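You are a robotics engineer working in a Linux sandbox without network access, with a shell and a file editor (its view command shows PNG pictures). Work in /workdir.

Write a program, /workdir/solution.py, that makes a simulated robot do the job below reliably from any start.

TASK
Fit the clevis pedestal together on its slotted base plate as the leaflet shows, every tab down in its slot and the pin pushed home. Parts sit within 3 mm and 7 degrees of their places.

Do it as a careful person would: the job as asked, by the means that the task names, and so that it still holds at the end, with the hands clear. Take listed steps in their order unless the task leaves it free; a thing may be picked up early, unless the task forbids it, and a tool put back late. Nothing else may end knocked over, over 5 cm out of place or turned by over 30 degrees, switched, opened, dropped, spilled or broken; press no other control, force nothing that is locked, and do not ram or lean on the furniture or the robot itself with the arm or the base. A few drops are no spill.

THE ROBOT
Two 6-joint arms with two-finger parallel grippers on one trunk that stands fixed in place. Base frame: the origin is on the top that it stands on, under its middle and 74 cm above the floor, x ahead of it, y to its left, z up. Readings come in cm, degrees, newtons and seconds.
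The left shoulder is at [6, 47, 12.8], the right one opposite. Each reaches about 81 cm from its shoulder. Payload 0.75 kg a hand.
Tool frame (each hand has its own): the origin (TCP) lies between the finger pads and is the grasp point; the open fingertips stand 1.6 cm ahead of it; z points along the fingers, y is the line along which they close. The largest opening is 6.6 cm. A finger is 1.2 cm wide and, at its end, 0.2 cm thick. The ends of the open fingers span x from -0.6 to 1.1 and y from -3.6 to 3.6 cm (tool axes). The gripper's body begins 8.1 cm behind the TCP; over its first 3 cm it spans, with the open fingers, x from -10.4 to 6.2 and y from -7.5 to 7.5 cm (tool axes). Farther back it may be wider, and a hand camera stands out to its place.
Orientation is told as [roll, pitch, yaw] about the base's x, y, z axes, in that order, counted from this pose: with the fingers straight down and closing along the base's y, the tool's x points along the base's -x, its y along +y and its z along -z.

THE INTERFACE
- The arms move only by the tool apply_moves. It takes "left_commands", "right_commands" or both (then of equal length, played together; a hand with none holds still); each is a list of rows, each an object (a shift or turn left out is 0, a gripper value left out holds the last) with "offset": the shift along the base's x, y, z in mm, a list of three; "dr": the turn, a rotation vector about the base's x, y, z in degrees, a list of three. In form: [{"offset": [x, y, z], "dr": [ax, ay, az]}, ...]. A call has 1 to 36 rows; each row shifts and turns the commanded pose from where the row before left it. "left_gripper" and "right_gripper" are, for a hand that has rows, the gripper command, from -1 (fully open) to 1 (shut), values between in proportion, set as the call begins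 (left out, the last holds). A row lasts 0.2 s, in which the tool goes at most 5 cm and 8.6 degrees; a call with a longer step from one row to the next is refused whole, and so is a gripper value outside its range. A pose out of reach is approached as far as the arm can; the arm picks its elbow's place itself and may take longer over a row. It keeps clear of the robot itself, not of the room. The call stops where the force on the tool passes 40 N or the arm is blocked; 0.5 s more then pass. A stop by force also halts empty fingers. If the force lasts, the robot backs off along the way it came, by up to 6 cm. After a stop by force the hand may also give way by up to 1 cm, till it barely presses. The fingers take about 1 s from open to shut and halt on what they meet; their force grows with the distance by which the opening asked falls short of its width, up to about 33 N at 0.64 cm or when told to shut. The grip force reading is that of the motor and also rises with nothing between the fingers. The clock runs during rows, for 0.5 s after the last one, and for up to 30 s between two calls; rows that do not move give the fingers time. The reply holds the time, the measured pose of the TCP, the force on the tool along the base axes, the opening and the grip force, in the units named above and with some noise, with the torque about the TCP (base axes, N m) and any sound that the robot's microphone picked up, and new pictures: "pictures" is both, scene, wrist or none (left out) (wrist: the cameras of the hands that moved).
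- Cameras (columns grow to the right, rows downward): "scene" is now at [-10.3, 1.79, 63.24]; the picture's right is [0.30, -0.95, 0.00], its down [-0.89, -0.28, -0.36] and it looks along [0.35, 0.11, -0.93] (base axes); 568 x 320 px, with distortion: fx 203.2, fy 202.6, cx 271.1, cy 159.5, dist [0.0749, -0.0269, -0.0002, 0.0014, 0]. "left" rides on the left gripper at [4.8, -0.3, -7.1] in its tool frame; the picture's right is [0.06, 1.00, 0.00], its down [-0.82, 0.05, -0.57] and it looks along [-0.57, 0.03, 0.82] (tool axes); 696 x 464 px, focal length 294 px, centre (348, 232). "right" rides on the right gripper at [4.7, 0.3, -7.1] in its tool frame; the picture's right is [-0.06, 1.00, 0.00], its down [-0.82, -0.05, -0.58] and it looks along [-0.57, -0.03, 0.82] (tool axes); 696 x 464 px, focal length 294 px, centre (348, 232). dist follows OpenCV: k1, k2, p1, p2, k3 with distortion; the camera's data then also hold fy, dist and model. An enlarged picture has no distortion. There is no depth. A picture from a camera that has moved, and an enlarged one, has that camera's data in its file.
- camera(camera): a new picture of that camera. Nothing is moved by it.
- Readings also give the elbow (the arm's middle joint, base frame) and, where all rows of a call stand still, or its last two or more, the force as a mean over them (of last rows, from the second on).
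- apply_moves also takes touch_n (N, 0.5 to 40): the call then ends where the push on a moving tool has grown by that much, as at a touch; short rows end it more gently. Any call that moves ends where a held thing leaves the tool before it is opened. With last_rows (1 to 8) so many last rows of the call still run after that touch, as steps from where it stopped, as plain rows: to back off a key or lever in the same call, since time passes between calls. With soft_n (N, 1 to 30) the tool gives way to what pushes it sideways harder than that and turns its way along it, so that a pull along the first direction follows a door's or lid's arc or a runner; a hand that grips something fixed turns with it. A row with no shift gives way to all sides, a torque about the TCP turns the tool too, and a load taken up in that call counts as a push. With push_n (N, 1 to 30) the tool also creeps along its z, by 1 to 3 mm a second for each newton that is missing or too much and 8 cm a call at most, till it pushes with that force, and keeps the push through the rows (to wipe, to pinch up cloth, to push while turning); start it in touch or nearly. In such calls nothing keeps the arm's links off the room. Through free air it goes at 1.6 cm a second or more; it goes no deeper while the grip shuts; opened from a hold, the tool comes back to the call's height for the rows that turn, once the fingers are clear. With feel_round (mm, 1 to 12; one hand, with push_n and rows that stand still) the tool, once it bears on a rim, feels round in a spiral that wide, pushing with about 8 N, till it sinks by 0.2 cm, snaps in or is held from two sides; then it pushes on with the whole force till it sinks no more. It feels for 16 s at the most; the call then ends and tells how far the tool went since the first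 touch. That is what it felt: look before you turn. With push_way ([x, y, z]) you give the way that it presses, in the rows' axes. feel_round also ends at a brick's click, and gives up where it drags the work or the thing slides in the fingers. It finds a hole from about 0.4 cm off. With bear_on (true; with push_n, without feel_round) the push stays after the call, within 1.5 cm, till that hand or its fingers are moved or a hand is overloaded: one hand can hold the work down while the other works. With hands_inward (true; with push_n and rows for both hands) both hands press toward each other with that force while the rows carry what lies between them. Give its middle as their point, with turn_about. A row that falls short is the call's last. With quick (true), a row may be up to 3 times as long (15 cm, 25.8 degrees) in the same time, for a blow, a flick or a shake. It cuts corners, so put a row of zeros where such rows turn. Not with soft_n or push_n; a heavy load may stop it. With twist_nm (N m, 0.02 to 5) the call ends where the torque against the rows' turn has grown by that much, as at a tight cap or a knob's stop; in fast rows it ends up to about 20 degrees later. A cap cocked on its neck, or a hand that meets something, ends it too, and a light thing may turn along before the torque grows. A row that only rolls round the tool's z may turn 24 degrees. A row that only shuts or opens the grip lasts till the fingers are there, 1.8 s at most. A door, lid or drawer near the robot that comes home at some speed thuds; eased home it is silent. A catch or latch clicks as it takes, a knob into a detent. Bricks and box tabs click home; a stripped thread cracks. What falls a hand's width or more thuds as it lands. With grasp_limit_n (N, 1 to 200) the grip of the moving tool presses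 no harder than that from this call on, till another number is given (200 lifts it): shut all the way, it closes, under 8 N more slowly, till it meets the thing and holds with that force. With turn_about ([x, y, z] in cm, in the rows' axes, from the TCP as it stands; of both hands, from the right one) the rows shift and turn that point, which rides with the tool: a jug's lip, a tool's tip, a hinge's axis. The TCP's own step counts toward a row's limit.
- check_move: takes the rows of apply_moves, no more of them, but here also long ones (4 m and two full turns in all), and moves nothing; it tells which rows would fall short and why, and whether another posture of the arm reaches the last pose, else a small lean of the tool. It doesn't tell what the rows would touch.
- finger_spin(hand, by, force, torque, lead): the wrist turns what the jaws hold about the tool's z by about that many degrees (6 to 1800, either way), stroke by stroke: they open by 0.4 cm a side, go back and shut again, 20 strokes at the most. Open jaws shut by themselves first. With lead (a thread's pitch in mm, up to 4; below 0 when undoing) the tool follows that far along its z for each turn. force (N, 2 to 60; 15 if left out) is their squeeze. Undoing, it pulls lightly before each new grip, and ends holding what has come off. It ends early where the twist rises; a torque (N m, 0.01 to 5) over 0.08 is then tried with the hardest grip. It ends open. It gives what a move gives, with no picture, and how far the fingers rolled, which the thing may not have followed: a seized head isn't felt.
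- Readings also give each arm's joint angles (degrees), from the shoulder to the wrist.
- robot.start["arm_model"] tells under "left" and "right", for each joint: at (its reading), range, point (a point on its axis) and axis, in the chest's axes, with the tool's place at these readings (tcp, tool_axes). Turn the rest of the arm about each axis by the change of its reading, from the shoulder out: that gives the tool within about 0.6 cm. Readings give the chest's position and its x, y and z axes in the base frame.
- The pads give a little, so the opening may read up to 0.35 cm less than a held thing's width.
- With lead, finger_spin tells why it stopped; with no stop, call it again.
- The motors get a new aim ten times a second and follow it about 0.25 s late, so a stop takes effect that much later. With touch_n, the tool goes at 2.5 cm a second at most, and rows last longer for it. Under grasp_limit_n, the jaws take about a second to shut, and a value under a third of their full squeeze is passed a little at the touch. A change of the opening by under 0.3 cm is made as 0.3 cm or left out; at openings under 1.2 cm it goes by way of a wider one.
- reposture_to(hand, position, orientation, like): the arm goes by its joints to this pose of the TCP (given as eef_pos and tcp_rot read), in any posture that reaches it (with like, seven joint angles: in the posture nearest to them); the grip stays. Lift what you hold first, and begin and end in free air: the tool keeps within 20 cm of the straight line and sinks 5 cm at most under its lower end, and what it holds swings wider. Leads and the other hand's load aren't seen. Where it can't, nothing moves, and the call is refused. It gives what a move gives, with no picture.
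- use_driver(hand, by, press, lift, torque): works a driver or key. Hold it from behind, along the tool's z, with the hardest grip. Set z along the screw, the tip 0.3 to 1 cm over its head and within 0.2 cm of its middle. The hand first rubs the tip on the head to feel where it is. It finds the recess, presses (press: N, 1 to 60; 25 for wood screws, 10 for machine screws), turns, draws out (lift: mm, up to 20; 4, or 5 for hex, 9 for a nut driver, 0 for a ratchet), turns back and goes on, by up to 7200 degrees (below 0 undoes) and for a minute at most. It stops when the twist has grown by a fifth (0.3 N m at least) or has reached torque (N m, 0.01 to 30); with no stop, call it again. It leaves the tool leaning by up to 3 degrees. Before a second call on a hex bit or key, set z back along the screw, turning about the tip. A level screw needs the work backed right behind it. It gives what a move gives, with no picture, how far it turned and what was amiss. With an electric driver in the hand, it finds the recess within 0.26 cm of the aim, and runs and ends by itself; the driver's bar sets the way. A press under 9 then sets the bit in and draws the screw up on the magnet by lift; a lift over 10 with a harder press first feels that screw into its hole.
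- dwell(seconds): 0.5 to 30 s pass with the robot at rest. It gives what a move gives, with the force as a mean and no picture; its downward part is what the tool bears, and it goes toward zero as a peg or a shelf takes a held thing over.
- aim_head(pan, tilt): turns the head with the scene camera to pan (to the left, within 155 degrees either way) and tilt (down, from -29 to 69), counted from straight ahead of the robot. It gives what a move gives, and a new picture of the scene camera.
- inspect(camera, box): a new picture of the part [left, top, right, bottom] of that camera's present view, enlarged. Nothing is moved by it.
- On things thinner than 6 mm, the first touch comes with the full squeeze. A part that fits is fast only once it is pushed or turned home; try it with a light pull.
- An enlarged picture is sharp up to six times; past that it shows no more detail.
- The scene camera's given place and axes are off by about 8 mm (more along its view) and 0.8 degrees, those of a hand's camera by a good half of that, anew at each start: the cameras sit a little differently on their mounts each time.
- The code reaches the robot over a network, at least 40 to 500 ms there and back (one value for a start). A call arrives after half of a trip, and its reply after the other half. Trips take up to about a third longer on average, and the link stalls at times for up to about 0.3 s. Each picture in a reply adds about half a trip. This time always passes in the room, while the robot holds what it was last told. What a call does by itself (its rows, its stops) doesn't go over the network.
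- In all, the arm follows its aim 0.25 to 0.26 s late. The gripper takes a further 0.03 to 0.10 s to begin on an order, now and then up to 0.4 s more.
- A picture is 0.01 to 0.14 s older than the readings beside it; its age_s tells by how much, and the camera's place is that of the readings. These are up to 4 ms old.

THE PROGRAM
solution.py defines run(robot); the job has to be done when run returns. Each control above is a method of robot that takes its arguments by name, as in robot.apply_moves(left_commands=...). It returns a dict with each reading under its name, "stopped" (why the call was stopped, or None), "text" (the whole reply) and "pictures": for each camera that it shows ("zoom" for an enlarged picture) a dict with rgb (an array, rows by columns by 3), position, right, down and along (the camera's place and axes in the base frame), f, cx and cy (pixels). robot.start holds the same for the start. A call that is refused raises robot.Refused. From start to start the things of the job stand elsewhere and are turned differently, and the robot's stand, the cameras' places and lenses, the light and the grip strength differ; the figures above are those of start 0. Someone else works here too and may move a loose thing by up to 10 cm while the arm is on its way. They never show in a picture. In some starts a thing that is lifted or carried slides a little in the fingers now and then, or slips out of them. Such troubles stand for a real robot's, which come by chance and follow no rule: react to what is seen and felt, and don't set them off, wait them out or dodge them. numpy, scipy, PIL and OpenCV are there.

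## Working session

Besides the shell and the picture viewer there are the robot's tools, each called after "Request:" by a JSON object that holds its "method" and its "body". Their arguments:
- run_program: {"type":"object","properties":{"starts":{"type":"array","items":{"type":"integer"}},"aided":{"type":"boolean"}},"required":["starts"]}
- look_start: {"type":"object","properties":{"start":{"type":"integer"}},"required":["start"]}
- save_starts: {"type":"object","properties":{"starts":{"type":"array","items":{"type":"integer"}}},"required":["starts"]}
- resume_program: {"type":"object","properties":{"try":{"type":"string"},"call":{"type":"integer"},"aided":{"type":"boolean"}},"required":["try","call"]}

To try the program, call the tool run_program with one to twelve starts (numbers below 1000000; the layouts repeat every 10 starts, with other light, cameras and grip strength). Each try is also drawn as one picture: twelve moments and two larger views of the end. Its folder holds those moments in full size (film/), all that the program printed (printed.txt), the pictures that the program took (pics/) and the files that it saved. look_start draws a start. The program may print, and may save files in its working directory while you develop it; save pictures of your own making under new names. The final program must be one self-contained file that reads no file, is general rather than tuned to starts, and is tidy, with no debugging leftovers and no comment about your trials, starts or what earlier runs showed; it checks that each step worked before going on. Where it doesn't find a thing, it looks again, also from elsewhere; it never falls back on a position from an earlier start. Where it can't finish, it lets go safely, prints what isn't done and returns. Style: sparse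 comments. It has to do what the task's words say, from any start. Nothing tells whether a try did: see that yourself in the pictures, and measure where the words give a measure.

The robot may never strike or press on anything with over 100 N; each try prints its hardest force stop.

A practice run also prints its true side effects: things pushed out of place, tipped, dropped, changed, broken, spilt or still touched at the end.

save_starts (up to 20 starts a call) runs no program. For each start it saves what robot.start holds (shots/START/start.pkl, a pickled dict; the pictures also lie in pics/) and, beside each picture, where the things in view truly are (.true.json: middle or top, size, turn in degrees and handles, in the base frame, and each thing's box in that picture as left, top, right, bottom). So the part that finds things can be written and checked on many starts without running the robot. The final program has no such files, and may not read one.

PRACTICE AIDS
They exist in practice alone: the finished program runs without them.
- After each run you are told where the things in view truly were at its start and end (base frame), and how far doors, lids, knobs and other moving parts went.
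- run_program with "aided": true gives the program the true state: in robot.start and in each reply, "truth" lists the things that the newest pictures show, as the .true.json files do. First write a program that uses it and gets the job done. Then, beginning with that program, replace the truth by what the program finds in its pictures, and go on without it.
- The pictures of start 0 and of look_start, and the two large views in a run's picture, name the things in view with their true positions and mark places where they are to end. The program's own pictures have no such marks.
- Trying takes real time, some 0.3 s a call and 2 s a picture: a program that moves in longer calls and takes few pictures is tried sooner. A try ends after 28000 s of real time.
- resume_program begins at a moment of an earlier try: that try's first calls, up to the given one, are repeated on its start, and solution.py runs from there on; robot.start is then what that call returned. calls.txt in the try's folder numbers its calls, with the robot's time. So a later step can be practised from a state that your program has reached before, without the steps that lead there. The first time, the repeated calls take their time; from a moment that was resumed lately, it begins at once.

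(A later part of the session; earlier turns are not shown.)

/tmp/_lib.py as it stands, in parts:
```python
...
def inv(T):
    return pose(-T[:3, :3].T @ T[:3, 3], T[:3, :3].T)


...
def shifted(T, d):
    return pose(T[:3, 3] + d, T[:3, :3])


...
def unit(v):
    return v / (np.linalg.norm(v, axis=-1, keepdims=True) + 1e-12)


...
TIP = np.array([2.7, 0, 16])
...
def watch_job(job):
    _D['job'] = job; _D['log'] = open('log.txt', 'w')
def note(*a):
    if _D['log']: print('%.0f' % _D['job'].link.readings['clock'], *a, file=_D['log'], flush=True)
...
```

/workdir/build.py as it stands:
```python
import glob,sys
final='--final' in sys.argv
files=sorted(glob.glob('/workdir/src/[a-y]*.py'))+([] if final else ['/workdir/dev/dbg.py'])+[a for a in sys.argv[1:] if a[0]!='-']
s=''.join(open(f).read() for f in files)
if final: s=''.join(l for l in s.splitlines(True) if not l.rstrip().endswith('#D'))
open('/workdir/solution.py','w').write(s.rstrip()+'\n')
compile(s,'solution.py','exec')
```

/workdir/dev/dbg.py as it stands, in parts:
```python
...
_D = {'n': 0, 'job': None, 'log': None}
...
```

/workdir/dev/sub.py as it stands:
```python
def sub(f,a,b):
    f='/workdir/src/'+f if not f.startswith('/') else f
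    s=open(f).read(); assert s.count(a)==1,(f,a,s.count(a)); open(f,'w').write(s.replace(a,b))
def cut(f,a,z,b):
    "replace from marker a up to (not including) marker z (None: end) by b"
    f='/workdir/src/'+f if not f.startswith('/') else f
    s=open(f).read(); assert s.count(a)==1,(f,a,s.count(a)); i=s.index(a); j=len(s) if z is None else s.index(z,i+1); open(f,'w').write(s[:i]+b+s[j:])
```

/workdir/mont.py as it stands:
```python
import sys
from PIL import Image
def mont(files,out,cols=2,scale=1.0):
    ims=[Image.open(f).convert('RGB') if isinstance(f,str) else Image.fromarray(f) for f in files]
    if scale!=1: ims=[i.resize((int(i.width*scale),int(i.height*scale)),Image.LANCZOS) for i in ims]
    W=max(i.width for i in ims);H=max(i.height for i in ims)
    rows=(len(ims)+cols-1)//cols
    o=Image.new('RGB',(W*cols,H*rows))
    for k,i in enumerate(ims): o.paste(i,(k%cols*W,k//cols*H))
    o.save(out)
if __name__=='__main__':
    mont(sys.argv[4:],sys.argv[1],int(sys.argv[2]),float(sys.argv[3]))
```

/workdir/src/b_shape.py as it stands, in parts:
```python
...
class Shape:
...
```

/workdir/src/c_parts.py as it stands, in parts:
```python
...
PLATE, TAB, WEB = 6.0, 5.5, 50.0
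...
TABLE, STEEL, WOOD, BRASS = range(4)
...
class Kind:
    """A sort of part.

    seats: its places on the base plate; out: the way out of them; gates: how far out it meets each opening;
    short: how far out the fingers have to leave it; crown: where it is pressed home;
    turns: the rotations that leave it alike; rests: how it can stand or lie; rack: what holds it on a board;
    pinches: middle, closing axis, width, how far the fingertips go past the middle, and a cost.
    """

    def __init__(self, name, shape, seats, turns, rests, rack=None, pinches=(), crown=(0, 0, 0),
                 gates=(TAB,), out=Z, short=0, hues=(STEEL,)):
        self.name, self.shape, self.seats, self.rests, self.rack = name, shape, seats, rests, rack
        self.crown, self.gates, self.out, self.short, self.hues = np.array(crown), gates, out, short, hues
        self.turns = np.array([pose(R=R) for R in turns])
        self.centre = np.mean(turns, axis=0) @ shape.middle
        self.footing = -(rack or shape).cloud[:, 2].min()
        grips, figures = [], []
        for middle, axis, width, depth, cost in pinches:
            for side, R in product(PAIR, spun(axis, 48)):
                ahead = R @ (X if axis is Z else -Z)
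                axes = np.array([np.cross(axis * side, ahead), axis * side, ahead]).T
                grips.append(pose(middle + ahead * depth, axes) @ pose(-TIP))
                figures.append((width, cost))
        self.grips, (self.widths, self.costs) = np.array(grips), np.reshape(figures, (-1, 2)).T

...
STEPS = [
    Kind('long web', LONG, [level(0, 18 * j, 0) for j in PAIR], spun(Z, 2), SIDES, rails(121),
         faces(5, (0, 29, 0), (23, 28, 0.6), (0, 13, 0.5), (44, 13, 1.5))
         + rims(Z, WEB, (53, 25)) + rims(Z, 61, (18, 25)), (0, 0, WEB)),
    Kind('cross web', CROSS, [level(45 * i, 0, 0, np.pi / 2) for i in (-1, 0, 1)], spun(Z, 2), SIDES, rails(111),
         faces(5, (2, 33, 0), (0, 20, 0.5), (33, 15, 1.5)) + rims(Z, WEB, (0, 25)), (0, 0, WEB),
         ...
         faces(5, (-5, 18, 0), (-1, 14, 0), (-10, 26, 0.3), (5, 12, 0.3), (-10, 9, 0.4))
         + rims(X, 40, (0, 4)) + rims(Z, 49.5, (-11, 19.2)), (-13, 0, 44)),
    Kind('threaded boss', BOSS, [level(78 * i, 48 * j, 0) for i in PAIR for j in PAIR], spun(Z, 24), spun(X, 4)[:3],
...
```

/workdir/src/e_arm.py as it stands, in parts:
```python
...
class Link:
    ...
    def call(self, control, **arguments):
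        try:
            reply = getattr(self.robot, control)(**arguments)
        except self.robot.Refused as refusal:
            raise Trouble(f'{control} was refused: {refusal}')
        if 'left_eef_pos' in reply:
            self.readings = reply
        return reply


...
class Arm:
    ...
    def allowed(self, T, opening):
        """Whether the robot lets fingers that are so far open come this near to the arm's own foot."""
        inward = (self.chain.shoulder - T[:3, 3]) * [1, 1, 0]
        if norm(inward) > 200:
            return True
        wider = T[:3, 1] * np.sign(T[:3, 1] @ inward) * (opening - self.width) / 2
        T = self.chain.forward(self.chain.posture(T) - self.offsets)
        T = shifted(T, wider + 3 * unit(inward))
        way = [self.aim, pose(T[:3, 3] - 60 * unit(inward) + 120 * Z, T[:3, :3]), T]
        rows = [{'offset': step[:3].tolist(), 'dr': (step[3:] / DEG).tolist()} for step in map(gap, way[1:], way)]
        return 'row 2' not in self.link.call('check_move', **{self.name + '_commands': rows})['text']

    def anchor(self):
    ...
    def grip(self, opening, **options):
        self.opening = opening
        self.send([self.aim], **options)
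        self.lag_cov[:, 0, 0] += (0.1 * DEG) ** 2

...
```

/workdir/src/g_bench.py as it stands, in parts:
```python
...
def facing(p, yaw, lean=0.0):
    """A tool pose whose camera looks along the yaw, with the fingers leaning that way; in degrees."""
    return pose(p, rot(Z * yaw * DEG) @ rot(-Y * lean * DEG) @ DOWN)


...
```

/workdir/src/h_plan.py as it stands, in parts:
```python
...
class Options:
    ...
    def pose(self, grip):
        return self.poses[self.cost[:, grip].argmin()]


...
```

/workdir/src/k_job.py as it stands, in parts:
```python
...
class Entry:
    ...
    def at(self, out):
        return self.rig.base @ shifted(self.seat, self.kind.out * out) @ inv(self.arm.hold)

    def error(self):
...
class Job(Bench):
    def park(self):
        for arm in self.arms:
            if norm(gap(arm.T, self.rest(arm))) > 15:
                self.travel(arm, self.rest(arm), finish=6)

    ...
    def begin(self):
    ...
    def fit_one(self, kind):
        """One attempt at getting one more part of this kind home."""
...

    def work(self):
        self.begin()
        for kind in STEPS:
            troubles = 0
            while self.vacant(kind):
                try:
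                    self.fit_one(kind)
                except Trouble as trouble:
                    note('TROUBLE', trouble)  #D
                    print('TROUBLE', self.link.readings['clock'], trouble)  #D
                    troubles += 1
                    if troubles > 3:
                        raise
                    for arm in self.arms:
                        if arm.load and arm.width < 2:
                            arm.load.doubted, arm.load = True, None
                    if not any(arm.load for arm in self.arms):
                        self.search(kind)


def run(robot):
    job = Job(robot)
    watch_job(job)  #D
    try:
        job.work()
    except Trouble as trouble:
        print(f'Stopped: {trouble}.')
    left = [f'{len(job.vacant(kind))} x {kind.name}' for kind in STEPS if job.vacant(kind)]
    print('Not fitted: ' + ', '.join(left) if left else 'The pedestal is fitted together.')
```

```bash
cd /workdir && ls runs | tail -12; ls runs/018_start3; grep -v "^[0-9]*     at\|register" runs/018_start3/log.txt | cut -c1-260
```

```text
014_start2
014_start3
014_start5
014_start7
014_start9
015_start2
015_start3
016_start3
017_start3
018_start2
018_start3
018_start9
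calls.txt
d0056_survey.jpg
d0082_spot.jpg
d0085_spot.jpg
d0100_look.jpg
d0112_examine.jpg
d0123_spot.jpg
d0126_spot.jpg
d0140_look.jpg
d0154_examine.jpg
d0166_spot.jpg
d0170_spot.jpg
d0185_look.jpg
d0216_examine.jpg
d0225_spot.jpg
d0228_spot.jpg
d0243_look.jpg
d0263_examine.jpg
d0283_spot.jpg
d0285_spot.jpg
d0307_search.jpg
d0325_spot.jpg
d0328_spot.jpg
d0343_search.jpg
d0366_spot.jpg
d0369_spot.jpg
d0513_search.jpg
d0532_spot.jpg
d0536_spot.jpg
film
film.png
log.txt
pan0307.pkl
pan0343.pkl
pan0513.pkl
pics
printed.txt
solution.py
56 == long web | r tip[ 0.  0. 29.] at[ 142. -175.   56.] z[-0.    0.01 -1.  ] face0 | r tip[ 0.  0. 29.] at[126.  11.  51.] z[ 0.  0. -1.] face82
82   spot [0.8] 279 [ 0.47 -0.25  0.22 -0.25  0.16  0.05]
85   spot [0.79 0.69] 463 [ 0.44 -0.26  0.26 -0.28  0.08  0.07]
92   grasp right 4.7 33.0 [-0.4  -0.24  0.14 -0.05 -0.15 -0.2 ]
100   look [0.74 0.87] 603 [-0.07 -0.2  -0.25  0.01  0.11 -0.03] base [142.65   6.03  82.57]
112   examine [0.72 0.89] 637 off 0.30 askew 0.0 [-0.21  0.19 -0.03]
112 == long web | r tip[ 0.  0. 29.] at[ 143. -219.   56.] z[-0.  0. -1.] face0 | r tip[ 0.  0. 29.] at[161.   6.  51.] z[ 0.  0. -1.] face83
123   spot [0.81] 280 [ 0.57 -0.92  0.13 -0.32  0.27  0.16]
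126   spot [0.8  0.73] 478 [ 0.62 -0.93  0.06 -0.29  0.18  0.17]
133   grasp right 4.7 32.9 [-0.89 -0.49 -0.26 -0.11  0.06 -0.17]
140   look [0.74 0.85] 589 [ 0.29 -0.4  -0.64  0.05 -0.11  0.08] base [142.87   5.61  82.61]
154   examine [0.74 0.87] 612 off 0.14 askew 0.1 [ 0.14 -0.    0.  ]
154 == cross web | r tip[ 2.  0. 33.] at[ 141. -264.   60.] z[-0. -0. -1.] face0 | r tip[ 2.  0. 33.] at[138. -39.  55.] z[ 0.  0. -1.] face-7
166   spot [0.88] 201 [ 0.28 -1.02  0.64 -0.    0.24  0.22]
170   spot [0.87 0.7 ] 318 [-0.08 -0.77  1.31  0.03  0.58  0.12]
178   grasp right 4.4 33.2 [ 0.77 -0.06 -0.2  -0.21 -0.01 -0.04]
185   look [0.7  0.82] 391 [ 0.17 -0.03  1.5   0.42 -0.47  0.04] base [143.5    5.32  82.69]
216   examine [0.86 0.89] 344 off 0.21 askew 0.1 [ 0.22 -0.05  0.  ]
216 == cross web | r tip[ 2.  0. 33.] at[ 141. -309.   60.] z[-0.  0. -1.] face0 | r tip[ 2.  0. 33.] at[145.   5.  55.] z[ 0.  0. -1.] face-7
225   spot [0.89] 202 [ 1.64 -1.12  1.46 -0.14  0.01  0.38]
228   spot [0.86 0.79] 328 [ 2.1  -1.49  0.63 -0.22 -0.41  0.49]
235   grasp right 4.4 33.0 [-0.05 -0.22  0.24 -0.04  0.08 -0.  ]
243   look [0.8  0.83] 411 [ 0.39 -0.1  -0.41 -0.37  0.12 -0.11] base [144.1    5.    82.84]
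263   examine [0.82 0.87] 337 off 0.13 askew 0.3 [ 0.13 -0.11 -0.04]
263 == cross web | r tip[ 2.  0. 33.] at[ 140. -354.   60.] z[-0.  0. -1.] face-180 | r tip[ 2.  0. 33.] at[151.  50.  55.] z[ 0.  0. -1.] face-7
283   spot [0.87] 217 [ 2.16 -1.37  1.82 -0.4  -0.05  0.42]
285   spot [0.83 0.7 ] 337 [ 1.53 -1.67  0.4  -0.27  0.14  0.26]
291   grasp right 21.5 0.0 [ 3.67 -6.05  4.26  1.8   1.31 -0.21]
294 TROUBLE the fingers missed the cross web
307 search []
307 == cross web | r tip[ 2.  0. 33.] at[ 143. -356.   61.] z[-0. -0. -1.] face0 | r tip[ 2.  0. 33.] at[150.  50.  55.] z[ 0.  0. -1.] face-7
325   spot [0.84] 253 [ 0.83 -0.36  1.24 -0.18 -0.36  0.11]
328   spot [0.78 0.84] 375 [ 1.34 -0.65 -0.11 -0.09 -0.74  0.16]
334   grasp right 20.7 0.2 [-37.27  55.69  11.89 -16.59 -11.32  -0.01]
336 TROUBLE the fingers missed the cross web
343 search []
343 == cross web | r tip[ 2.  0. 33.] at[ 142. -356.   61.] z[ 0.01 -0.   -1.  ] face-179 | r tip[ 2.  0. 33.] at[150.  50.  55.] z[ 0.  0. -1.] face-7
366   spot [0.88] 180 [-0.65  1.67  1.72  0.18  0.47 -0.02]
369   spot [0.86 0.79] 295 [-0.71  1.73  1.33  0.11  0.36 -0.08]
496   grasp right 21.7 0.0 [ -38.61    9.77   11.47    7.78  -21.17 -132.71]
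502 TROUBLE the fingers missed the cross web
513 search []
513 == cross web | r tip[ 2.  0. 33.] at[ 143. -355.   62.] z[ 0. -0. -1.] face1 | r tip[ 2.  0. 33.] at[150.  50.  55.] z[ 0.  0. -1.] face-7
532   spot [0.82] 240 [-0.27 -1.99 -0.22 -0.44  0.09 -0.05]
536   spot [0.81 0.78] 327 [-0.28 -1.91 -0.12 -0.4   0.15 -0.13]
587   grasp right 20.9 0.1 [  3.35  22.34  18.28  -3.42  -5.45 -37.58]
591 TROUBLE the fingers missed the cross web
```

```bash
cd /workdir && ls runs/018_start9; grep -v "^[0-9]*     at" runs/018_start9/log.txt | tail -42 | cut -c1-260
```

```text
calls.txt
d0060_survey.jpg
d0086_spot.jpg
d0089_spot.jpg
d0104_look.jpg
d0121_examine.jpg
d0132_spot.jpg
d0136_spot.jpg
d0151_look.jpg
d0164_examine.jpg
d0178_spot.jpg
d0181_spot.jpg
d0196_look.jpg
d0218_examine.jpg
d0227_spot.jpg
d0230_spot.jpg
d0245_look.jpg
d0272_examine.jpg
d0283_spot.jpg
d0287_spot.jpg
d0302_look.jpg
d0331_examine.jpg
d0350_spot.jpg
d0354_spot.jpg
d0370_look.jpg
d0381_look.jpg
d0404_examine.jpg
d0418_spot.jpg
d0422_spot.jpg
d0438_look.jpg
d0444_look.jpg
d0450_look.jpg
d0457_look.jpg
film
film.png
log.txt
pics
printed.txt
solution.py
302    register left 0.86 462 [-0.75 -0.47 -0.83 -0.45 -0.59  0.41]
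302   look [0.75 0.83] 451 [ 0.5  -0.9  -0.23 -0.18  0.14  0.08] base [180.81  -9.75  76.3 ]
331    register right 0.77 352 [ 0.18  0.2  -0.05 -1.19  0.8  -0.03]
331    register left 0.83 473 [-0.73 -0.84 -0.72  0.62 -0.14  0.11]
331   examine [0.79 0.88] 365 off 0.08 askew 0.2 [ 0.01 -0.05 -0.05]
331 == end gusset | l tip[ 5.  0. 12.] at[107. 178.  40.] z[ 0.26  0.   -0.97] face0 | l tip[ 5.  0. 12.] at[199.  63.  34.] z[-0.06 -0.25 -0.97] face-104
350   spot [0.95] 163 [-0.24  0.29  1.66  0.17 -0.39  0.23]
354   spot [0.92 0.85] 280 [-0.23  0.31  1.33  0.02 -0.11  0.19]
360   grasp left 4.0 33.6 [ 0.09  0.19  0.74 -0.33  0.01 -0.34]
370    register left 0.85 456 [ 0.22 -0.77  2.19  0.08  0.92  0.04]
370    register right 0.77 591 [-0.74  0.39 -1.47  0.78 -0.31 -0.92]
370   look [0.81 0.83] 165 [ 0.54 -0.48 -0.15  0.34  0.48  0.29] base [180.44 -10.2   76.2 ]
381    register left 0.86 490 [ 0.2  -0.18  0.8   0.31  1.31  0.02]
381    register right 0.78 601 [-0.85  0.55 -1.09  0.45 -0.01 -0.45]
381   look [0.81 0.85] 164 [ 0.22  0.17 -0.41 -0.2  -0.04  0.  ] base [180.15 -10.23  76.15]
400     feel stopped in row 2 (left hand): it sank and bears again, or is held from two sides; the commanded pose is now the measured one
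404    register left 0.84 370 [ 0.47 -0.08 -0.1   0.22  1.07  0.03]
404    register right 0.81 637 [-0.56 -0.33 -0.8   1.06 -0.35  0.55]
404   examine [0.92 0.83] 98 off 0.19 askew 0.9 [-0.2  -0.31  0.04]
404 == end gusset | l tip[ 5.  0. 12.] at[106. 223.  40.] z[-0.  0. -1.] face-179 | l tip[ 5.  0. 12.] at[162. -84.  34.] z[ 0.  0. -1.] face-104
418   spot [0.93] 113 [-0.44 -0.24  0.93  0.04  0.26  0.04]
422   spot [0.88 0.84] 189 [-0.59  0.09 -0.08  0.04  0.26 -0.16]
429   grasp left 4.0 33.4 [ 0.49  0.08  0.11 -0.04 -0.14 -0.22]
438    register left 0.77 448 [ 0.88 -0.93  0.99 -3.79  2.58  0.15]
438    register right 0.80 556 [-2.3   0.14 -1.26 -0.98 -0.1   0.03]
438   look [0.46 0.25] 51 [ 4.53  0.53  3.81 -1.49 -0.61 -3.12] base [179.92 -10.51  76.24]
438 TROUBLE the end gusset is not to be seen in the hand
438 == end gusset | l tip[ 5.  0. 12.] at[158. -82.  48.] z[ 0.03 -0.01 -1.  ] face-101 | l tip[ 5.  0. 12.] at[162. -85.  34.] z[ 0.  0. -1.] face-104
444    register left 0.79 444 [ 0.47 -0.09  0.81 -1.77  1.25  0.06]
444    register right 0.82 561 [-1.    0.21 -0.42 -0.45 -0.44 -0.42]
444   look [0.55 0.23] 64 [ 1.97  0.39  1.07 -1.84 -0.92 -1.33] base [179.77 -10.23  76.23]
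444 TROUBLE the end gusset is not to be seen in the hand
444 == end gusset | l tip[ 5.  0. 12.] at[159. -84.  59.] z[ 0.02 -0.03 -1.  ] face-103 | l tip[ 5.  0. 12.] at[162. -84.  34.] z[ 0.  0. -1.] face-104
450    register left 0.73 427 [ 0.07  0.41 -0.03 -2.27  0.87 -0.09]
450    register right 0.80 552 [-0.29 -0.28 -0.04 -0.27 -0.35 -0.99]
450   look [0.55 0.33] 75 [ 1.46  0.25  3.03 -1.97 -0.9  -1.16] base [179.54  -9.69  76.1 ]
450 TROUBLE the end gusset is not to be seen in the hand
450 == end gusset | l tip[ 5.  0. 12.] at[159. -83.  49.] z[ 0.02 -0.02 -1.  ] face-103 | l tip[ 5.  0. 12.] at[161. -84.  34.] z[ 0.  0. -1.] face-104
457    register left 0.76 444 [ 0.03  1.14  0.01 -1.56  0.33 -0.15]
457    register right 0.82 564 [ 0.18  0.07  0.5  -0.35 -0.24 -0.37]
457   look [0.48 0.18] 52 [ 0.06 -0.62 -8.43 -1.27 -1.75 -1.9 ] base [179.52  -8.72  76.01]
457 TROUBLE the end gusset is not to be seen in the hand
```

```bash
cd /workdir && python mont.py /tmp/m.png 1 1 runs/018_start9/d0422_spot.jpg runs/018_start9/d0438_look.jpg; grep -n "check_move" runs/018_start3/calls.txt | head; grep -n -A3 "check_move" runs/018_start3/calls.txt | head -20 | cut -c1-400; cat dev/t_self.py; cat dev/x_self.py
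```

```text
132:132 217.0 s check_move
133:133 217.2 s check_move
134:134 217.4 s check_move
135:135 217.6 s check_move
165:165 263.8 s check_move
166:166 264.0 s check_move
167:167 264.1 s check_move
168:168 264.3 s check_move
169:169 264.5 s check_move
170:170 264.7 s check_move
132:132 217.0 s check_move
133:133 217.2 s check_move
134:134 217.4 s check_move
135:135 217.6 s check_move
136-136 220.8 s apply_moves
137-137 224.0 s apply_moves
138-138 225.1 s apply_moves
--
165:165 263.8 s check_move
166:166 264.0 s check_move
167:167 264.1 s check_move
168:168 264.3 s check_move
169:169 264.5 s check_move
170:170 264.7 s check_move
171:171 264.9 s check_move
172:172 265.0 s check_move
173:173 265.3 s check_move
174:174 265.4 s check_move
175:175 265.7 s check_move
176:176 265.9 s check_move
exec(open('/workdir/dev/lib.py').read())
D=pickle.load(open('runs/016_start3/self.pkl','rb'))
v,d=pan(3); r=type('F',(),{'start':d['start']})(); b=Bench(r); L,R=b.arms
def cl(T,A=R,w=66):
    c=np.vstack([x.cloud for x in hand(T,w)])-A.chain.shoulder*[1,1,0]; c=np.abs(c); return c[(c.max(1)<170)]
data=[(cl(T),t.startswith('every'),T,66) for T,q,t in D if t.startswith('every') or 'no clear' in t]
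for l in open('runs/017_start3/log.txt'):
    w=l.replace('|','').split()
    if w[1] in('66','21'):
        op,x,z=map(int,w[1:4])
        for (yw,s,ln),o in zip([(yw,s,ln) for yw,s in((0,1),(179,-1)) for ln in(30,15,0,-15,-22,-30,-45)],w[4:]):
            T=facing((140+x,-360,11.5+z),yw,ln*s)@pose(-TIP); data.append((cl(T,R,op),o=='ok',T,op))
    else:
        Ts={'y':[facing((140,y,44.5),0,0) for y in range(-310,-361,-5)],'lug':[facing((60,y,38.5),0,0) for y in range(298,340,5)],'pin':[facing((150,y,17),-90,0) for y in range(300,371,10)]}[w[1]]
        for T,o in zip(Ts,w[2:]): T=T@pose(-TIP); data.append((cl(T,R if w[1]=='y' else L,op),o=='ok',T,op))
data=[x for x in data if len(x[0])]
from scipy.optimize import minimize
def f(p,c):
    e=c-p[:3]; return (np.linalg.norm(np.maximum(e,0),axis=1)+np.minimum(e.max(1),0)).min()-p[3]
y=np.array([1 if o else -1 for _,o,_,_ in data])
for m0 in(0,10,20):
  res=minimize(lambda p:np.log1p(np.exp(-y*np.array([f(np.r_[p,m0],c) for c,*_ in data])/1.5)).sum(),np.array([100,100,80])-m0,method='Nelder-Mead',options=dict(maxfev=150))
  print(m0,res.x,res.fun); m=np.array([f(np.r_[res.x,m0],c) for c,*_ in data])
  for k in np.argsort(m*y)[:4]: print('   ',y[k],m[k].round(1),data[k][2][:3,3],data[k][3])
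import re
def run(robot):
    job=Job(robot); watch_job(job); L,R=job.arms
    for a in job.arms: a.anchor([300,320*a.side,200])
    def ask(A,T):
        rows=[]; P=A.aim
        for Q in (pose(P[:3,3],T[:3,:3]),T):
            g=gap(Q,P); P=Q; rows.append({'offset':g[:3].tolist(),'dr':(g[3:]/DEG).tolist()})
        t=job.link.call('check_move',**{A.name+'_commands':rows})['text']
        return ' ok ' if t.startswith('every') else re.findall(r'short by ([\d.]+)',t)[-1]+('!' if 'no clear' in t else '?')
    for op in(66,21):
      R.grip(op); L.grip(op)
      for x,z in((0,33),(0,20),(0,38),(12,33),(20,30),(33,15),(-12,33)):
        note(op,x,z,*[ask(R,facing((140+x,-360,11.5+z),0,ln)@pose(-TIP)) for ln in(30,15,0,-15,-22,-30,-45)],'|',*[ask(R,facing((140+x,-360,11.5+z),179,-ln)@pose(-TIP)) for ln in(30,15,0,-15,-22,-30,-45)])
      note('y',*[ask(R,facing((140,y,44.5),0,0)@pose(-TIP)) for y in range(-310,-361,-5)])
      note('lug',*[ask(L,facing((60,y,38.5),0,0)@pose(-TIP)) for y in range(298,340,5)])
      note('pin',*[ask(L,facing((150,y,17),-90,0)@pose(-TIP)) for y in range(300,371,10)])
```

View /tmp/m.png

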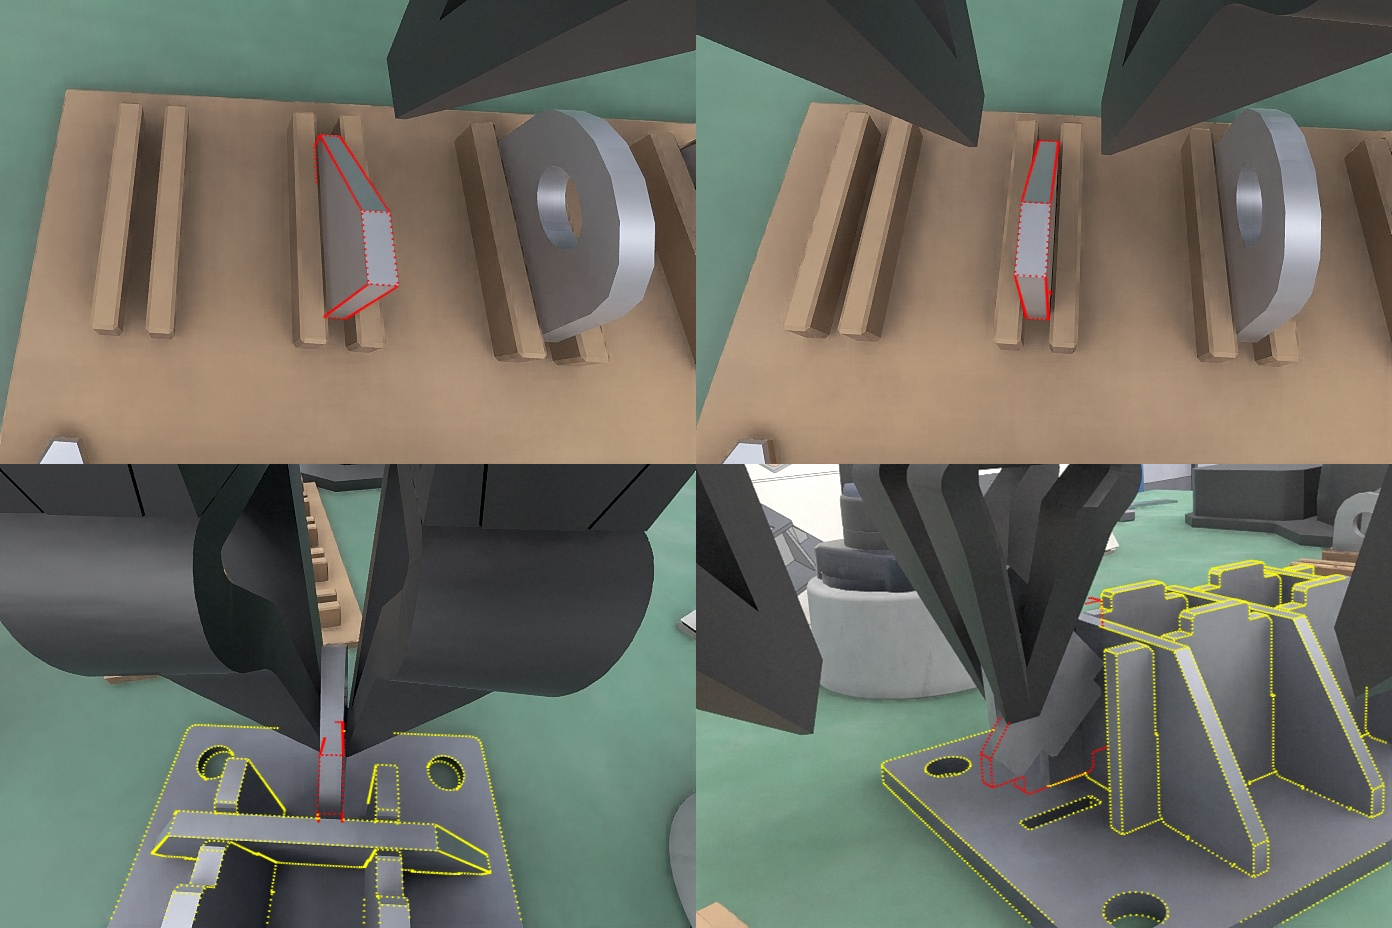

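```bash
cd /workdir && python -c "
import pickle
D=pickle.load(open('runs/016_start3/self.pkl','rb'))
seen=set()
import re
for T,q,t in D:
    k=re.sub(r'[\d.]+','#',t)
    if k not in seen: seen.add(k); print(T[:3,3].round(),t,'\n')
"; sed -n '/42[0-9]\.. s/,/44[0-9]\.. s/p' runs/018_start9/calls.txt | head -30
```

```text
[ 199. -325.  122.] every row is in reach 

[  52. -360.   24.] right hand would fall short: row 1 (row 1: the arm would meet the robot's body; short by 11.8 cm and 12.0 degrees; no clear posture reaches the last pose from here) 

[  -8. -363.   48.] right hand would fall short: row 1 (row 1: the arm would meet the robot's body; short by 13.3 cm and 15.0 degrees; no clear posture reaches the last pose from here; it does with the tool turned by [-19.0, -23.0, 0.0] degrees about the base axes) 

[ 188. -429.   73.] right hand would fall short: row 1 (row 1: the arm would meet the robot's body; short by 0.5 cm and 1.0 degrees; no clear posture reaches the last pose from here; it does with the tool turned by [25.0, 17.0, 0.0] degrees about the base axes) 

[  -5. -302.   32.] right hand would fall short: row 1 (row 1: the arm would meet the robot's body; short by 7.3 cm and 6.0 degrees; another posture of the arm reaches the last pose) 

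[ 132. -346.   43.] right hand would fall short: row 1 (row 1: the arm would meet the robot's body; short by 0.5 cm and 2.0 degrees; no clear posture reaches the last pose from here; it does with the tool turned by [-15.0, 0.0, 0.0] degrees about the base axes) 

[   9. -359.  107.] right hand would fall short: row 1 (row 1: the arm would meet the robot's body; short by 0.8 cm and 1.0 degrees; no clear posture reaches the last pose from here; it does with the tool turned by [-13.0, -6.0, -4.0] degrees about the base axes) 

[ 111. -370.  105.] right hand would fall short: row 1 (row 1: the arm would meet the robot's body; short by 1.1 cm and 3.0 degrees; no clear posture reaches the last pose from here; it does with the tool turned by [-8.0, 12.0, -4.0] degrees about the base axes) 

233 421.9 s apply_moves
234 422.1 s inspect
235 424.0 s apply_moves
236 425.5 s apply_moves
237 427.7 s apply_moves
238 429.1 s apply_moves
239 430.8 s apply_moves
240 438.5 s apply_moves
241 438.7 s camera
242 439.0 s inspect
243 444.4 s apply_moves
```

```bash
cd /workdir && cat > /tmp/e.py <<'E'
exec(open('/workdir/dev/sub.py').read())
sub('e_arm.py',"""        return 'row 2' not in self.link.call('check_move', **{self.name + '_commands': rows})['text']
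""","""        text = self.link.call('check_move', **{self.name + '_commands': rows})['text']
        note('    allowed', T[:3, 3], T[:3, 2], opening, text)  #D
        return 'row 2' not in text
""")
E
python /tmp/e.py
cat > dev/x_al.py <<'E'
def run(robot):
    job=Job(robot); watch_job(job); L,R=job.arms
    job.park()
    for op in(12.5,66):
      R.grip(op)
      for y in (-335,-345,-355,-365):
        for yw in (0,179):
            R.allowed(facing((140,y,44.5),yw,0)@pose(-TIP),21)
E
python build.py dev/x_al.py
```

```text
(no output)
```

Request:
{"method": "run_program", "body": {"starts": [3], "aided": true}}

```text
start 3: the program ran to its end; ended at 14 s after 22 calls; force stops 0; side effects: none; picture: runs/019_start3/film.png
truly, at the start (base frame, cm): slotted base plate middle [14.4, 0.1, 0.3], turned 82.0 degrees; long web middle [14.0, -18.0, 3.7], turned -180.0 degrees; end gusset middle [6.0, 17.7, 3.1], turned 180.0 degrees; clevis lug middle [6.0, 26.8, 3.2], turned -180.0 degrees; long web middle [14.0, -22.5, 3.7], turned -180.0 degrees; end gusset middle [6.0, 22.2, 3.1], turned 180.0 degrees; clevis lug middle [6.0, 31.3, 3.2], turned -180.0 degrees; cross web middle [14.0, -27.0, 3.4], turned -180.0 degrees; cross web middle [14.0, -31.5, 3.4], turned -180.0 degrees; cross web middle [14.0, -36.0, 3.4], turned -180.0 degrees; threaded boss middle [24.8, 14.4, 1.0], turned 91.0 degrees; threaded boss middle [28.2, 21.5, 1.0], turned 101.0 degrees; threaded boss middle [28.6, 26.0, 1.0], turned 109.0 degrees; threaded boss middle [31.3, 31.8, 1.0], turned 77.0 degrees; top plate middle [14.6, 21.9, 2.1], turned 92.0 degrees; clevis pin middle [15.0, 34.0, 2.2], turned 90.0 degrees
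truly, at the end (base frame, cm): slotted base plate middle [14.4, 0.1, 0.3], turned 82.0 degrees; long web middle [14.0, -18.0, 3.7], turned -180.0 degrees; end gusset middle [6.0, 17.7, 3.1], turned 180.0 degrees; clevis lug middle [6.0, 26.8, 3.2], turned -180.0 degrees; long web middle [14.0, -22.5, 3.7], turned -180.0 degrees; end gusset middle [6.0, 22.2, 3.1], turned 180.0 degrees; clevis lug middle [6.0, 31.3, 3.2], turned -180.0 degrees; cross web middle [14.0, -27.0, 3.4], turned -180.0 degrees; cross web middle [14.0, -31.5, 3.4], turned -180.0 degrees; cross web middle [14.0, -36.0, 3.4], turned -180.0 degrees; threaded boss middle [24.8, 14.4, 1.0], turned 91.0 degrees; threaded boss middle [28.2, 21.5, 1.0], turned 101.0 degrees; threaded boss middle [28.6, 26.0, 1.0], turned 109.0 degrees; threaded boss middle [31.3, 31.8, 1.0], turned 77.0 degrees; top plate middle [14.6, 21.9, 2.1], turned 92.0 degrees; clevis pin middle [15.0, 34.0, 2.2], turned 90.0 degrees
```

```bash
cd /workdir && cat runs/019_start3/log.txt | cut -c1-330
```

```text
10     allowed [ 141.13 -341.81   60.5 ] [-0.  0. -1.] 21 every row is in reach
10     allowed [ 135.74 -341.81   60.5 ] [ 0.  0. -1.] 21 every row is in reach
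10     allowed [ 141.05 -351.75   60.5 ] [-0.  0. -1.] 21 every row is in reach
10     allowed [ 135.65 -351.76   60.5 ] [ 0.  0. -1.] 21 every row is in reach
10     allowed [ 140.95 -361.69   60.5 ] [-0.  0. -1.] 21 right hand would fall short: row 2 (row 2: the arm would meet the robot's body; short by 1.0 cm and 0.0 degrees; no clear posture reaches the last pose from here; it does with the tool turned by [-30.0, 0.0, 0.0] degrees about the base axes)
10     allowed [ 135.56 -361.69   60.5 ] [ 0. -0. -1.] 21 right hand would fall short: row 2 (row 2: the arm would meet the robot's body; short by 1.1 cm and 0.0 degrees; no clear posture reaches the last pose from here; it does with the tool turned by [-30.0, 1.0, 0.0] degrees about the base axes)
10     allowed [ 140.85 -371.61   60.5 ] [-0.  0. -1.] 21 right hand would fall short: row 2 (row 2: the arm would meet the robot's body; short by 2.0 cm and 0.0 degrees; no clear posture reaches the last pose from here)
10     allowed [ 135.45 -371.62   60.5 ] [ 0. -0. -1.] 21 right hand would fall short: row 2 (row 2: the arm would meet the robot's body; short by 2.2 cm and 0.0 degrees; no clear posture reaches the last pose from here)
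12     allowed [ 141.13 -315.11   60.5 ] [-0.  0. -1.] 21 every row is in reach
12     allowed [ 136.2  -315.11   60.5 ] [ 0.  0. -1.] 21 every row is in reach
12     allowed [ 141.05 -325.05   60.5 ] [-0.  0. -1.] 21 every row is in reach
12     allowed [ 136.12 -325.06   60.5 ] [ 0.  0. -1.] 21 every row is in reach
12     allowed [ 140.95 -334.99   60.5 ] [-0.  0. -1.] 21 right hand would fall short: row 2 (row 2: the arm would meet the robot's body; short by 1.0 cm and 0.0 degrees; no clear posture reaches the last pose from here; it does with the tool turned by [-15.0, 0.0, 0.0] degrees about the base axes)
12     allowed [ 136.02 -335.     60.5 ] [ 0. -0. -1.] 21 right hand would fall short: row 2 (row 2: the arm would meet the robot's body; short by 1.1 cm and 0.0 degrees; no clear posture reaches the last pose from here; it does with the tool turned by [-15.0, 0.0, 0.0] degrees about the base axes)
12     allowed [ 140.85 -344.91   60.5 ] [-0.  0. -1.] 21 right hand would fall short: row 2 (row 2: the arm would meet the robot's body; short by 2.0 cm and 0.0 degrees; no clear posture reaches the last pose from here)
12     allowed [ 135.92 -344.92   60.5 ] [ 0. -0. -1.] 21 right hand would fall short: row 2 (row 2: the arm would meet the robot's body; short by 2.2 cm and 0.0 degrees; no clear posture reaches the last pose from here)
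```

```bash
cd /workdir && cat >> dev/dbg.py <<'E'
import io, zlib, base64
def _table(robot):
    t = {k: v for k, v in globals().items() if isinstance(v, (Shape, Kind)) or (isinstance(v, type) and v.__module__ == Shape.__module__)}
    for i, k in enumerate(STEPS):
        t['k%d' % i] = k
        if k.rack: t['r%d' % i] = k.rack
        for j, s in enumerate(k.seats): t['s%d_%d' % (i, j)] = s
    t['robot'] = robot
    return t
def save_job(job):
    if not _D['log']: return
    ids = {id(v): k for k, v in _table(job.link.robot).items()}
    class P(pickle.Pickler):
        def persistent_id(self, o):
            if isinstance(o, np.ndarray) and o.ndim == 3 and o.dtype == np.uint8: return ('rgb', o.shape)
            return ids.get(id(o))
        def reducer_override(self, o):
            if id(type(o)) in ids: return (object.__new__, (type(o),), dict(vars(o)))
            return NotImplemented
    b = io.BytesIO(); P(b).dump((job, job.link.robot.start.get('arm_model'), _D.get('start0') or job.link.robot.start))
    open('job_%04.0f_%d.z' % (job.link.readings['clock'], _D['n']), 'wb').write(zlib.compress(b.getvalue()))
def load_job(blob, robot):
    t = _table(robot)
    class U(pickle.Unpickler):
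        def persistent_load(self, k): return np.zeros(k[1], np.uint8) if isinstance(k, tuple) else t[k]
    job, _, _D['start0'] = U(io.BytesIO(zlib.decompress(blob))).load()
    for arm in job.arms: arm.offsets = job.rig.state[job.rig.OFFSETS[arm.name]]
    return job
def count(control, reply):
    _D['n'] += 1
    if reply.get('stopped'): note('    STOP', control, reply['stopped'])
    text = reply.get('text', '')
    if 'sound' in text or 'heard' in text: note('    SOUND', [l for l in text.split('\n') if 'sound' in l or 'heard' in l])
E
cat > /tmp/e.py <<'E'
exec(open('/workdir/dev/sub.py').read())
sub('e_arm.py',"""        text = self.link.call('check_move', **{self.name + '_commands': rows})['text']
        note('    allowed', T[:3, 3], T[:3, 2], opening, text)  #D
        return 'row 2' not in text
""","""        return 'row 2' not in self.link.call('check_move', **{self.name + '_commands': rows})['text']
""")
sub('e_arm.py',"wider + 3 * unit(inward)","wider + 12 * unit(inward)")
sub('e_arm.py',"        if 'left_eef_pos' in reply:","        count(control, reply)  #D\n        if 'left_eef_pos' in reply:")
sub('c_parts.py',"gates=(TAB,), out=Z, short=0, hues=(STEEL,)):","gates=(TAB,), out=Z, berth=0, short=0, hues=(STEEL,)):")
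sub('c_parts.py',"self.rack = name, shape, seats, rests, rack\n","self.rack, self.berth = name, shape, seats, rests, rack, berth\n")
sub('c_parts.py',"(-11, 19.2)), (-13, 0, 44)),","(-11, 19.2)), (-13, 0, 44), berth=10),")
sub('c_parts.py',"    short: how far out","    berth: how far along its own x it keeps off its neighbour while it comes down;\n    short: how far out")
sub('k_job.py',"""        return self.rig.base @ shifted(self.seat, self.kind.out * out) @ inv(self.arm.hold)
""","""        aside = self.kind.berth * np.clip((out - self.kind.gates[0] - 7) / 9, 0, 1)
        return self.rig.base @ shifted(self.seat, self.kind.out * out) @ pose(X * aside) @ inv(self.arm.hold)
""")
sub('k_job.py',"""                try:
                    self.fit_one(kind)""","""                save_job(self)  #D
                try:
                    self.fit_one(kind)""")
sub('k_job.py',"""    def work(self):
        self.begin()
""","""    def work(self):
""")
sub('k_job.py',"""    try:
        job.work()""","""    try:
        job.begin()
        job.work()""")
E
python /tmp/e.py
cat > resume.py <<'E'
"""resume.py RUNDIR CLOCK [extra file]: builds a solution that goes on from the saved job nearest before that clock."""
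import glob,sys,base64,subprocess
d,clock=sys.argv[1],float(sys.argv[2])
f=max(f for f in glob.glob(f'/workdir/runs/{d}/job_*.z') if float(f.split('_')[-2])<=clock)
n=int(f.split('_')[-1][:-2])
extra=open(sys.argv[3]).read() if len(sys.argv)>3 else ''
open('/tmp/_res.py','w').write(f'''
_Job, _run = Job, run
def run(robot):
    global Job
    job = load_job(base64.b64decode({base64.b64encode(open(f,'rb').read())!r}), robot)
    job.link.readings = dict(job.link.readings, **robot.start); _D['n'] = {n}
    _Job.begin = lambda self: None
    _Job.__new__ = lambda cls, r: job
    _Job.__init__ = lambda self, r: None
    _run(robot)
'''+extra)
subprocess.run(['python','/workdir/build.py','/tmp/_res.py']); print(f,'call',n)
E
python build.py
```

```text
(no output)
```

Request:
{"method": "run_program", "body": {"starts": [3,2,9,5], "aided": true}}

```text
start 3: the program ran to its end; ended at 418 s after 338 calls; force stops 0; side effects: none; picture: runs/020_start3/film.png
truly, at the start (base frame, cm): slotted base plate middle [14.4, 0.1, 0.3], turned 82.0 degrees; long web middle [14.0, -18.0, 3.7], turned -180.0 degrees; end gusset middle [6.0, 17.7, 3.1], turned 180.0 degrees; clevis lug middle [6.0, 26.8, 3.2], turned -180.0 degrees; long web middle [14.0, -22.5, 3.7], turned -180.0 degrees; end gusset middle [6.0, 22.2, 3.1], turned 180.0 degrees; clevis lug middle [6.0, 31.3, 3.2], turned -180.0 degrees; cross web middle [14.0, -27.0, 3.4], turned -180.0 degrees; cross web middle [14.0, -31.5, 3.4], turned -180.0 degrees; cross web middle [14.0, -36.0, 3.4], turned -180.0 degrees; threaded boss middle [24.8, 14.4, 1.0], turned 91.0 degrees; threaded boss middle [28.2, 21.5, 1.0], turned 101.0 degrees; threaded boss middle [28.6, 26.0, 1.0],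 turned 109.0 degrees; threaded boss middle [31.3, 31.8, 1.0], turned 77.0 degrees; top plate middle [14.6, 21.9, 2.1], turned 92.0 degrees; clevis pin middle [15.0, 34.0, 2.2], turned 90.0 degrees
truly, at the end (base frame, cm): slotted base plate middle [14.4, 0.1, 0.3], turned 82.0 degrees; long web middle [12.6, 0.3, 3.1], turned -98.0 degrees; end gusset middle [6.0, 17.7, 3.1], turned 180.0 degrees; clevis lug middle [6.0, 26.8, 3.2], turned -180.0 degrees; long web middle [16.2, -0.2, 3.1], turned -98.0 degrees; end gusset middle [6.0, 22.2, 3.1], turned 180.0 degrees; clevis lug middle [6.0, 31.3, 3.2], turned -180.0 degrees; cross web middle [13.8, -4.4, 2.8], turned 172.0 degrees; cross web middle [14.5, 0.1, 2.8], turned 172.0 degrees; cross web middle [14.0, -36.0, 3.4], turned -180.0 degrees; threaded boss middle [24.8, 14.4, 1.0], turned 91.0 degrees; top plate middle [14.6, 21.9, 2.1], turned 92.0 degrees; clevis pin middle [15.0, 34.0, 2.2], turned 90.0 degrees; leaflet middle [-23.1, 5.9, 13.3], turned 111.0 degrees
TROUBLE 282.3 the fingers missed the cross web
TROUBLE 331.2 the fingers missed the cross web
TROUBLE 374.4 the fingers missed the cross web
TROUBLE 418.1 the fingers missed the cross web
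Stopped: the fingers missed the cross web.
Not fitted: 1 x cross web, 2 x end gusset, 4 x threaded boss, 1 x top plate, 2 x clevis lug, 1 x clevis pin

start 2: the program ran to its end; ended at 111 s after 67 calls; force stops 0; side effects: ped long is still touched; picture: runs/020_start2/film.png
truly, at the start (base frame, cm): slotted base plate middle [14.3, -4.5, 0.3], turned 88.0 degrees; long web middle [14.0, -18.0, 3.7], turned -180.0 degrees; end gusset middle [6.0, 17.7, 3.1], turned 180.0 degrees; clevis lug middle [6.0, 26.8, 3.2], turned -180.0 degrees; long web middle [14.0, -22.5, 3.7], turned -180.0 degrees; end gusset middle [6.0, 22.2, 3.1], turned 180.0 degrees; clevis lug middle [6.0, 31.3, 3.2], turned -180.0 degrees; cross web middle [14.0, -27.0, 3.4], turned -180.0 degrees; cross web middle [14.0, -31.5, 3.4], turned -180.0 degrees; cross web middle [14.0, -36.0, 3.4], turned -180.0 degrees; threaded boss middle [19.2, 8.7, 1.0], turned 89.0 degrees; threaded boss middle [26.5, 10.7, 1.0], turned 106.0 degrees; threaded boss middle [31.9, 19.2, 1.0], turned 102.0 degrees; threaded boss middle [25.5, 25.7, 1.0], turned 127.0 degrees; top plate middle [13.2, 22.1, 2.1], turned 89.0 degrees; clevis pin middle [15.0, 34.0, 2.2], turned 90.0 degrees
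truly, at the end (base frame, cm): slotted base plate middle [6.9, -2.9, 0.3], turned 88.0 degrees; long web middle [12.5, -4.5, 4.9], turned -92.0 degrees; end gusset middle [6.0, 17.7, 3.1], turned 180.0 degrees; clevis lug middle [6.0, 26.8, 3.2], turned -180.0 degrees; long web middle [14.0, -22.5, 3.7], turned -180.0 degrees; end gusset middle [6.0, 22.2, 3.1], turned 180.0 degrees; clevis lug middle [6.0, 31.3, 3.2], turned -180.0 degrees; cross web middle [14.0, -27.0, 3.4], turned -180.0 degrees; cross web middle [14.0, -31.5, 3.4], turned -180.0 degrees; cross web middle [14.0, -36.0, 3.4], turned -180.0 degrees; threaded boss middle [19.2, 8.7, 1.0], turned 89.0 degrees; threaded boss middle [26.5, 10.7, 1.0], turned 106.0 degrees; threaded boss middle [31.9, 19.2, 1.0], turned 102.0 degrees; threaded boss middle [25.5, 25.7, 1.0], turned 127.0 degrees; top plate middle [13.2, 22.1, 2.1], turned 89.0 degrees; clevis pin middle [15.0, 34.0, 2.2], turned 90.0 degrees
TROUBLE 103.7 the base plate is not where it was
TROUBLE 106.9 the base plate is not where it was
TROUBLE 106.9 the base plate is not where it was
TROUBLE 106.9 the base plate is not where it was
Stopped: the base plate is not where it was.
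Not fitted: 2 x long web, 3 x cross web, 2 x end gusset, 4 x threaded boss, 1 x top plate, 2 x clevis lug, 1 x clevis pin

start 9: the program ran to its end; ended at 962 s after 560 calls; force stops 0; side effects: none; picture: runs/020_start9/film.png
truly, at the start (base frame, cm): slotted base plate middle [17.5, -1.3, 0.3], turned 76.0 degrees; long web middle [19.0, -18.0, 3.7], turned -180.0 degrees; end gusset middle [11.0, 17.7, 3.1], turned 180.0 degrees; clevis lug middle [11.0, 26.8, 3.2], turned -180.0 degrees; long web middle [19.0, -22.5, 3.7], turned -180.0 degrees; end gusset middle [11.0, 22.2, 3.1], turned 180.0 degrees; clevis lug middle [11.0, 31.3, 3.2], turned -180.0 degrees; cross web middle [19.0, -27.0, 3.4], turned -180.0 degrees; cross web middle [19.0, -31.5, 3.4], turned -180.0 degrees; cross web middle [19.0, -36.0, 3.4], turned -180.0 degrees; threaded boss middle [30.0, 17.4, 1.0], turned 71.0 degrees; threaded boss middle [34.5, 18.1, 1.0], turned 130.0 degrees; threaded boss middle [27.4, 26.9, 1.0], turned 85.0 degrees; threaded boss middle [28.8, 40.4, 1.0], turned 53.0 degrees; top plate middle [20.0, 21.5, 2.1], turned 90.0 degrees; clevis pin middle [20.0, 34.0, 2.2], turned 90.0 degrees
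truly, at the end (base frame, cm): slotted base plate middle [17.5, -1.3, 0.3], turned 76.0 degrees; long web middle [15.7, -0.8, 3.1], turned -105.0 degrees; end gusset middle [19.2, 5.3, 2.5], turned 76.0 degrees; clevis lug middle [18.4, 2.3, 6.5], turned 165.0 degrees; long web middle [19.2, -1.7, 3.1], turned -105.0 degrees; end gusset middle [15.8, -7.9, 2.5], turned -105.0 degrees; clevis lug middle [17.7, 0.7, 7.2], turned 166.0 degrees; cross web middle [16.4, -5.6, 2.8], turned -14.0 degrees; cross web middle [17.5, -1.3, 2.8], turned -14.0 degrees; cross web middle [18.6, 3.1, 2.8], turned -14.0 degrees; threaded boss middle [14.8, 7.5, 1.1], turned 51.0 degrees; threaded boss middle [24.1, 5.0, 1.1], turned 39.0 degrees; threaded boss middle [10.9, -7.7, 1.1], turned 25.0 degrees; threaded boss middle [20.2, -10.0, 1.1], turned 20.0 degrees; top plate middle [17.5, -1.2, 5.9], turned 75.0 degrees; clevis pin middle [17.5, -2.0, 7.9], turned 76.0 degrees
TROUBLE 524.4 the threaded boss is not where it was
TROUBLE 653.5 the threaded boss is not where it was
TROUBLE 930.7 the clevis pin did not stay in its seat
TROUBLE 942.8 no clevis pin is to be seen
TROUBLE 950.0 no clevis pin is to be seen
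TROUBLE 957.2 no clevis pin is to be seen
Stopped: no clevis pin is to be seen.
Not fitted: 1 x clevis pin

start 5: the program ran to its end; ended at 427 s after 337 calls; force stops 0; side effects: none; picture: runs/020_start5/film.png
truly, at the start (base frame, cm): slotted base plate middle [15.5, 1.6, 0.3], turned 83.0 degrees; long web middle [14.0, -18.0, 3.7], turned -180.0 degrees; end gusset middle [6.0, 17.7, 3.1], turned -180.0 degrees; clevis lug middle [6.0, 26.8, 3.2], turned -180.0 degrees; long web middle [14.0, -22.5, 3.7], turned -180.0 degrees; end gusset middle [6.0, 22.2, 3.1], turned -180.0 degrees; clevis lug middle [6.0, 31.3, 3.2], turned -180.0 degrees; cross web middle [14.0, -27.0, 3.4], turned -180.0 degrees; cross web middle [14.0, -31.5, 3.4], turned -180.0 degrees; cross web middle [14.0, -36.0, 3.4], turned -180.0 degrees; threaded boss middle [27.3, 9.1, 1.0], turned 116.0 degrees; threaded boss middle [23.1, 24.0, 1.0], turned 65.0 degrees; threaded boss middle [29.7, 22.9, 1.0], turned 55.0 degrees; threaded boss middle [22.8, 30.9, 1.0], turned 98.0 degrees; top plate middle [13.2, 22.0, 2.1], turned 90.0 degrees; clevis pin middle [14.9, 34.0, 2.2], turned 90.0 degrees
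truly, at the end (base frame, cm): slotted base plate middle [15.5, 1.6, 0.3], turned 83.0 degrees; long web middle [13.7, 1.9, 3.1], turned -97.0 degrees; end gusset middle [6.0, 17.7, 3.1], turned -180.0 degrees; clevis lug middle [6.0, 26.8, 3.2], turned -180.0 degrees; long web middle [17.2, 1.4, 3.1], turned -97.0 degrees; end gusset middle [6.0, 22.2, 3.1], turned -180.0 degrees; clevis lug middle [6.0, 31.3, 3.2], turned -180.0 degrees; cross web middle [14.9, -2.8, 2.8], turned 173.0 degrees; cross web middle [15.5, 1.6, 2.8], turned 173.0 degrees; cross web middle [14.0, -36.0, 3.4], turned -180.0 degrees; threaded boss middle [27.3, 9.1, 1.0], turned 116.0 degrees; threaded boss middle [23.1, 24.0, 1.0], turned 65.0 degrees; top plate middle [13.2, 22.0, 2.1], turned 90.0 degrees; clevis pin middle [14.9, 34.0, 2.2], turned 90.0 degrees; leaflet middle [-18.9, 3.4, 13.3], turned 96.0 degrees
TROUBLE 301.6 the fingers missed the cross web
TROUBLE 345.9 the fingers missed the cross web
TROUBLE 385.8 the fingers missed the cross web
TROUBLE 426.9 the fingers missed the cross web
Stopped: the fingers missed the cross web.
Not fitted: 1 x cross web, 2 x end gusset, 4 x threaded boss, 1 x top plate, 2 x clevis lug, 1 x clevis pin
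```

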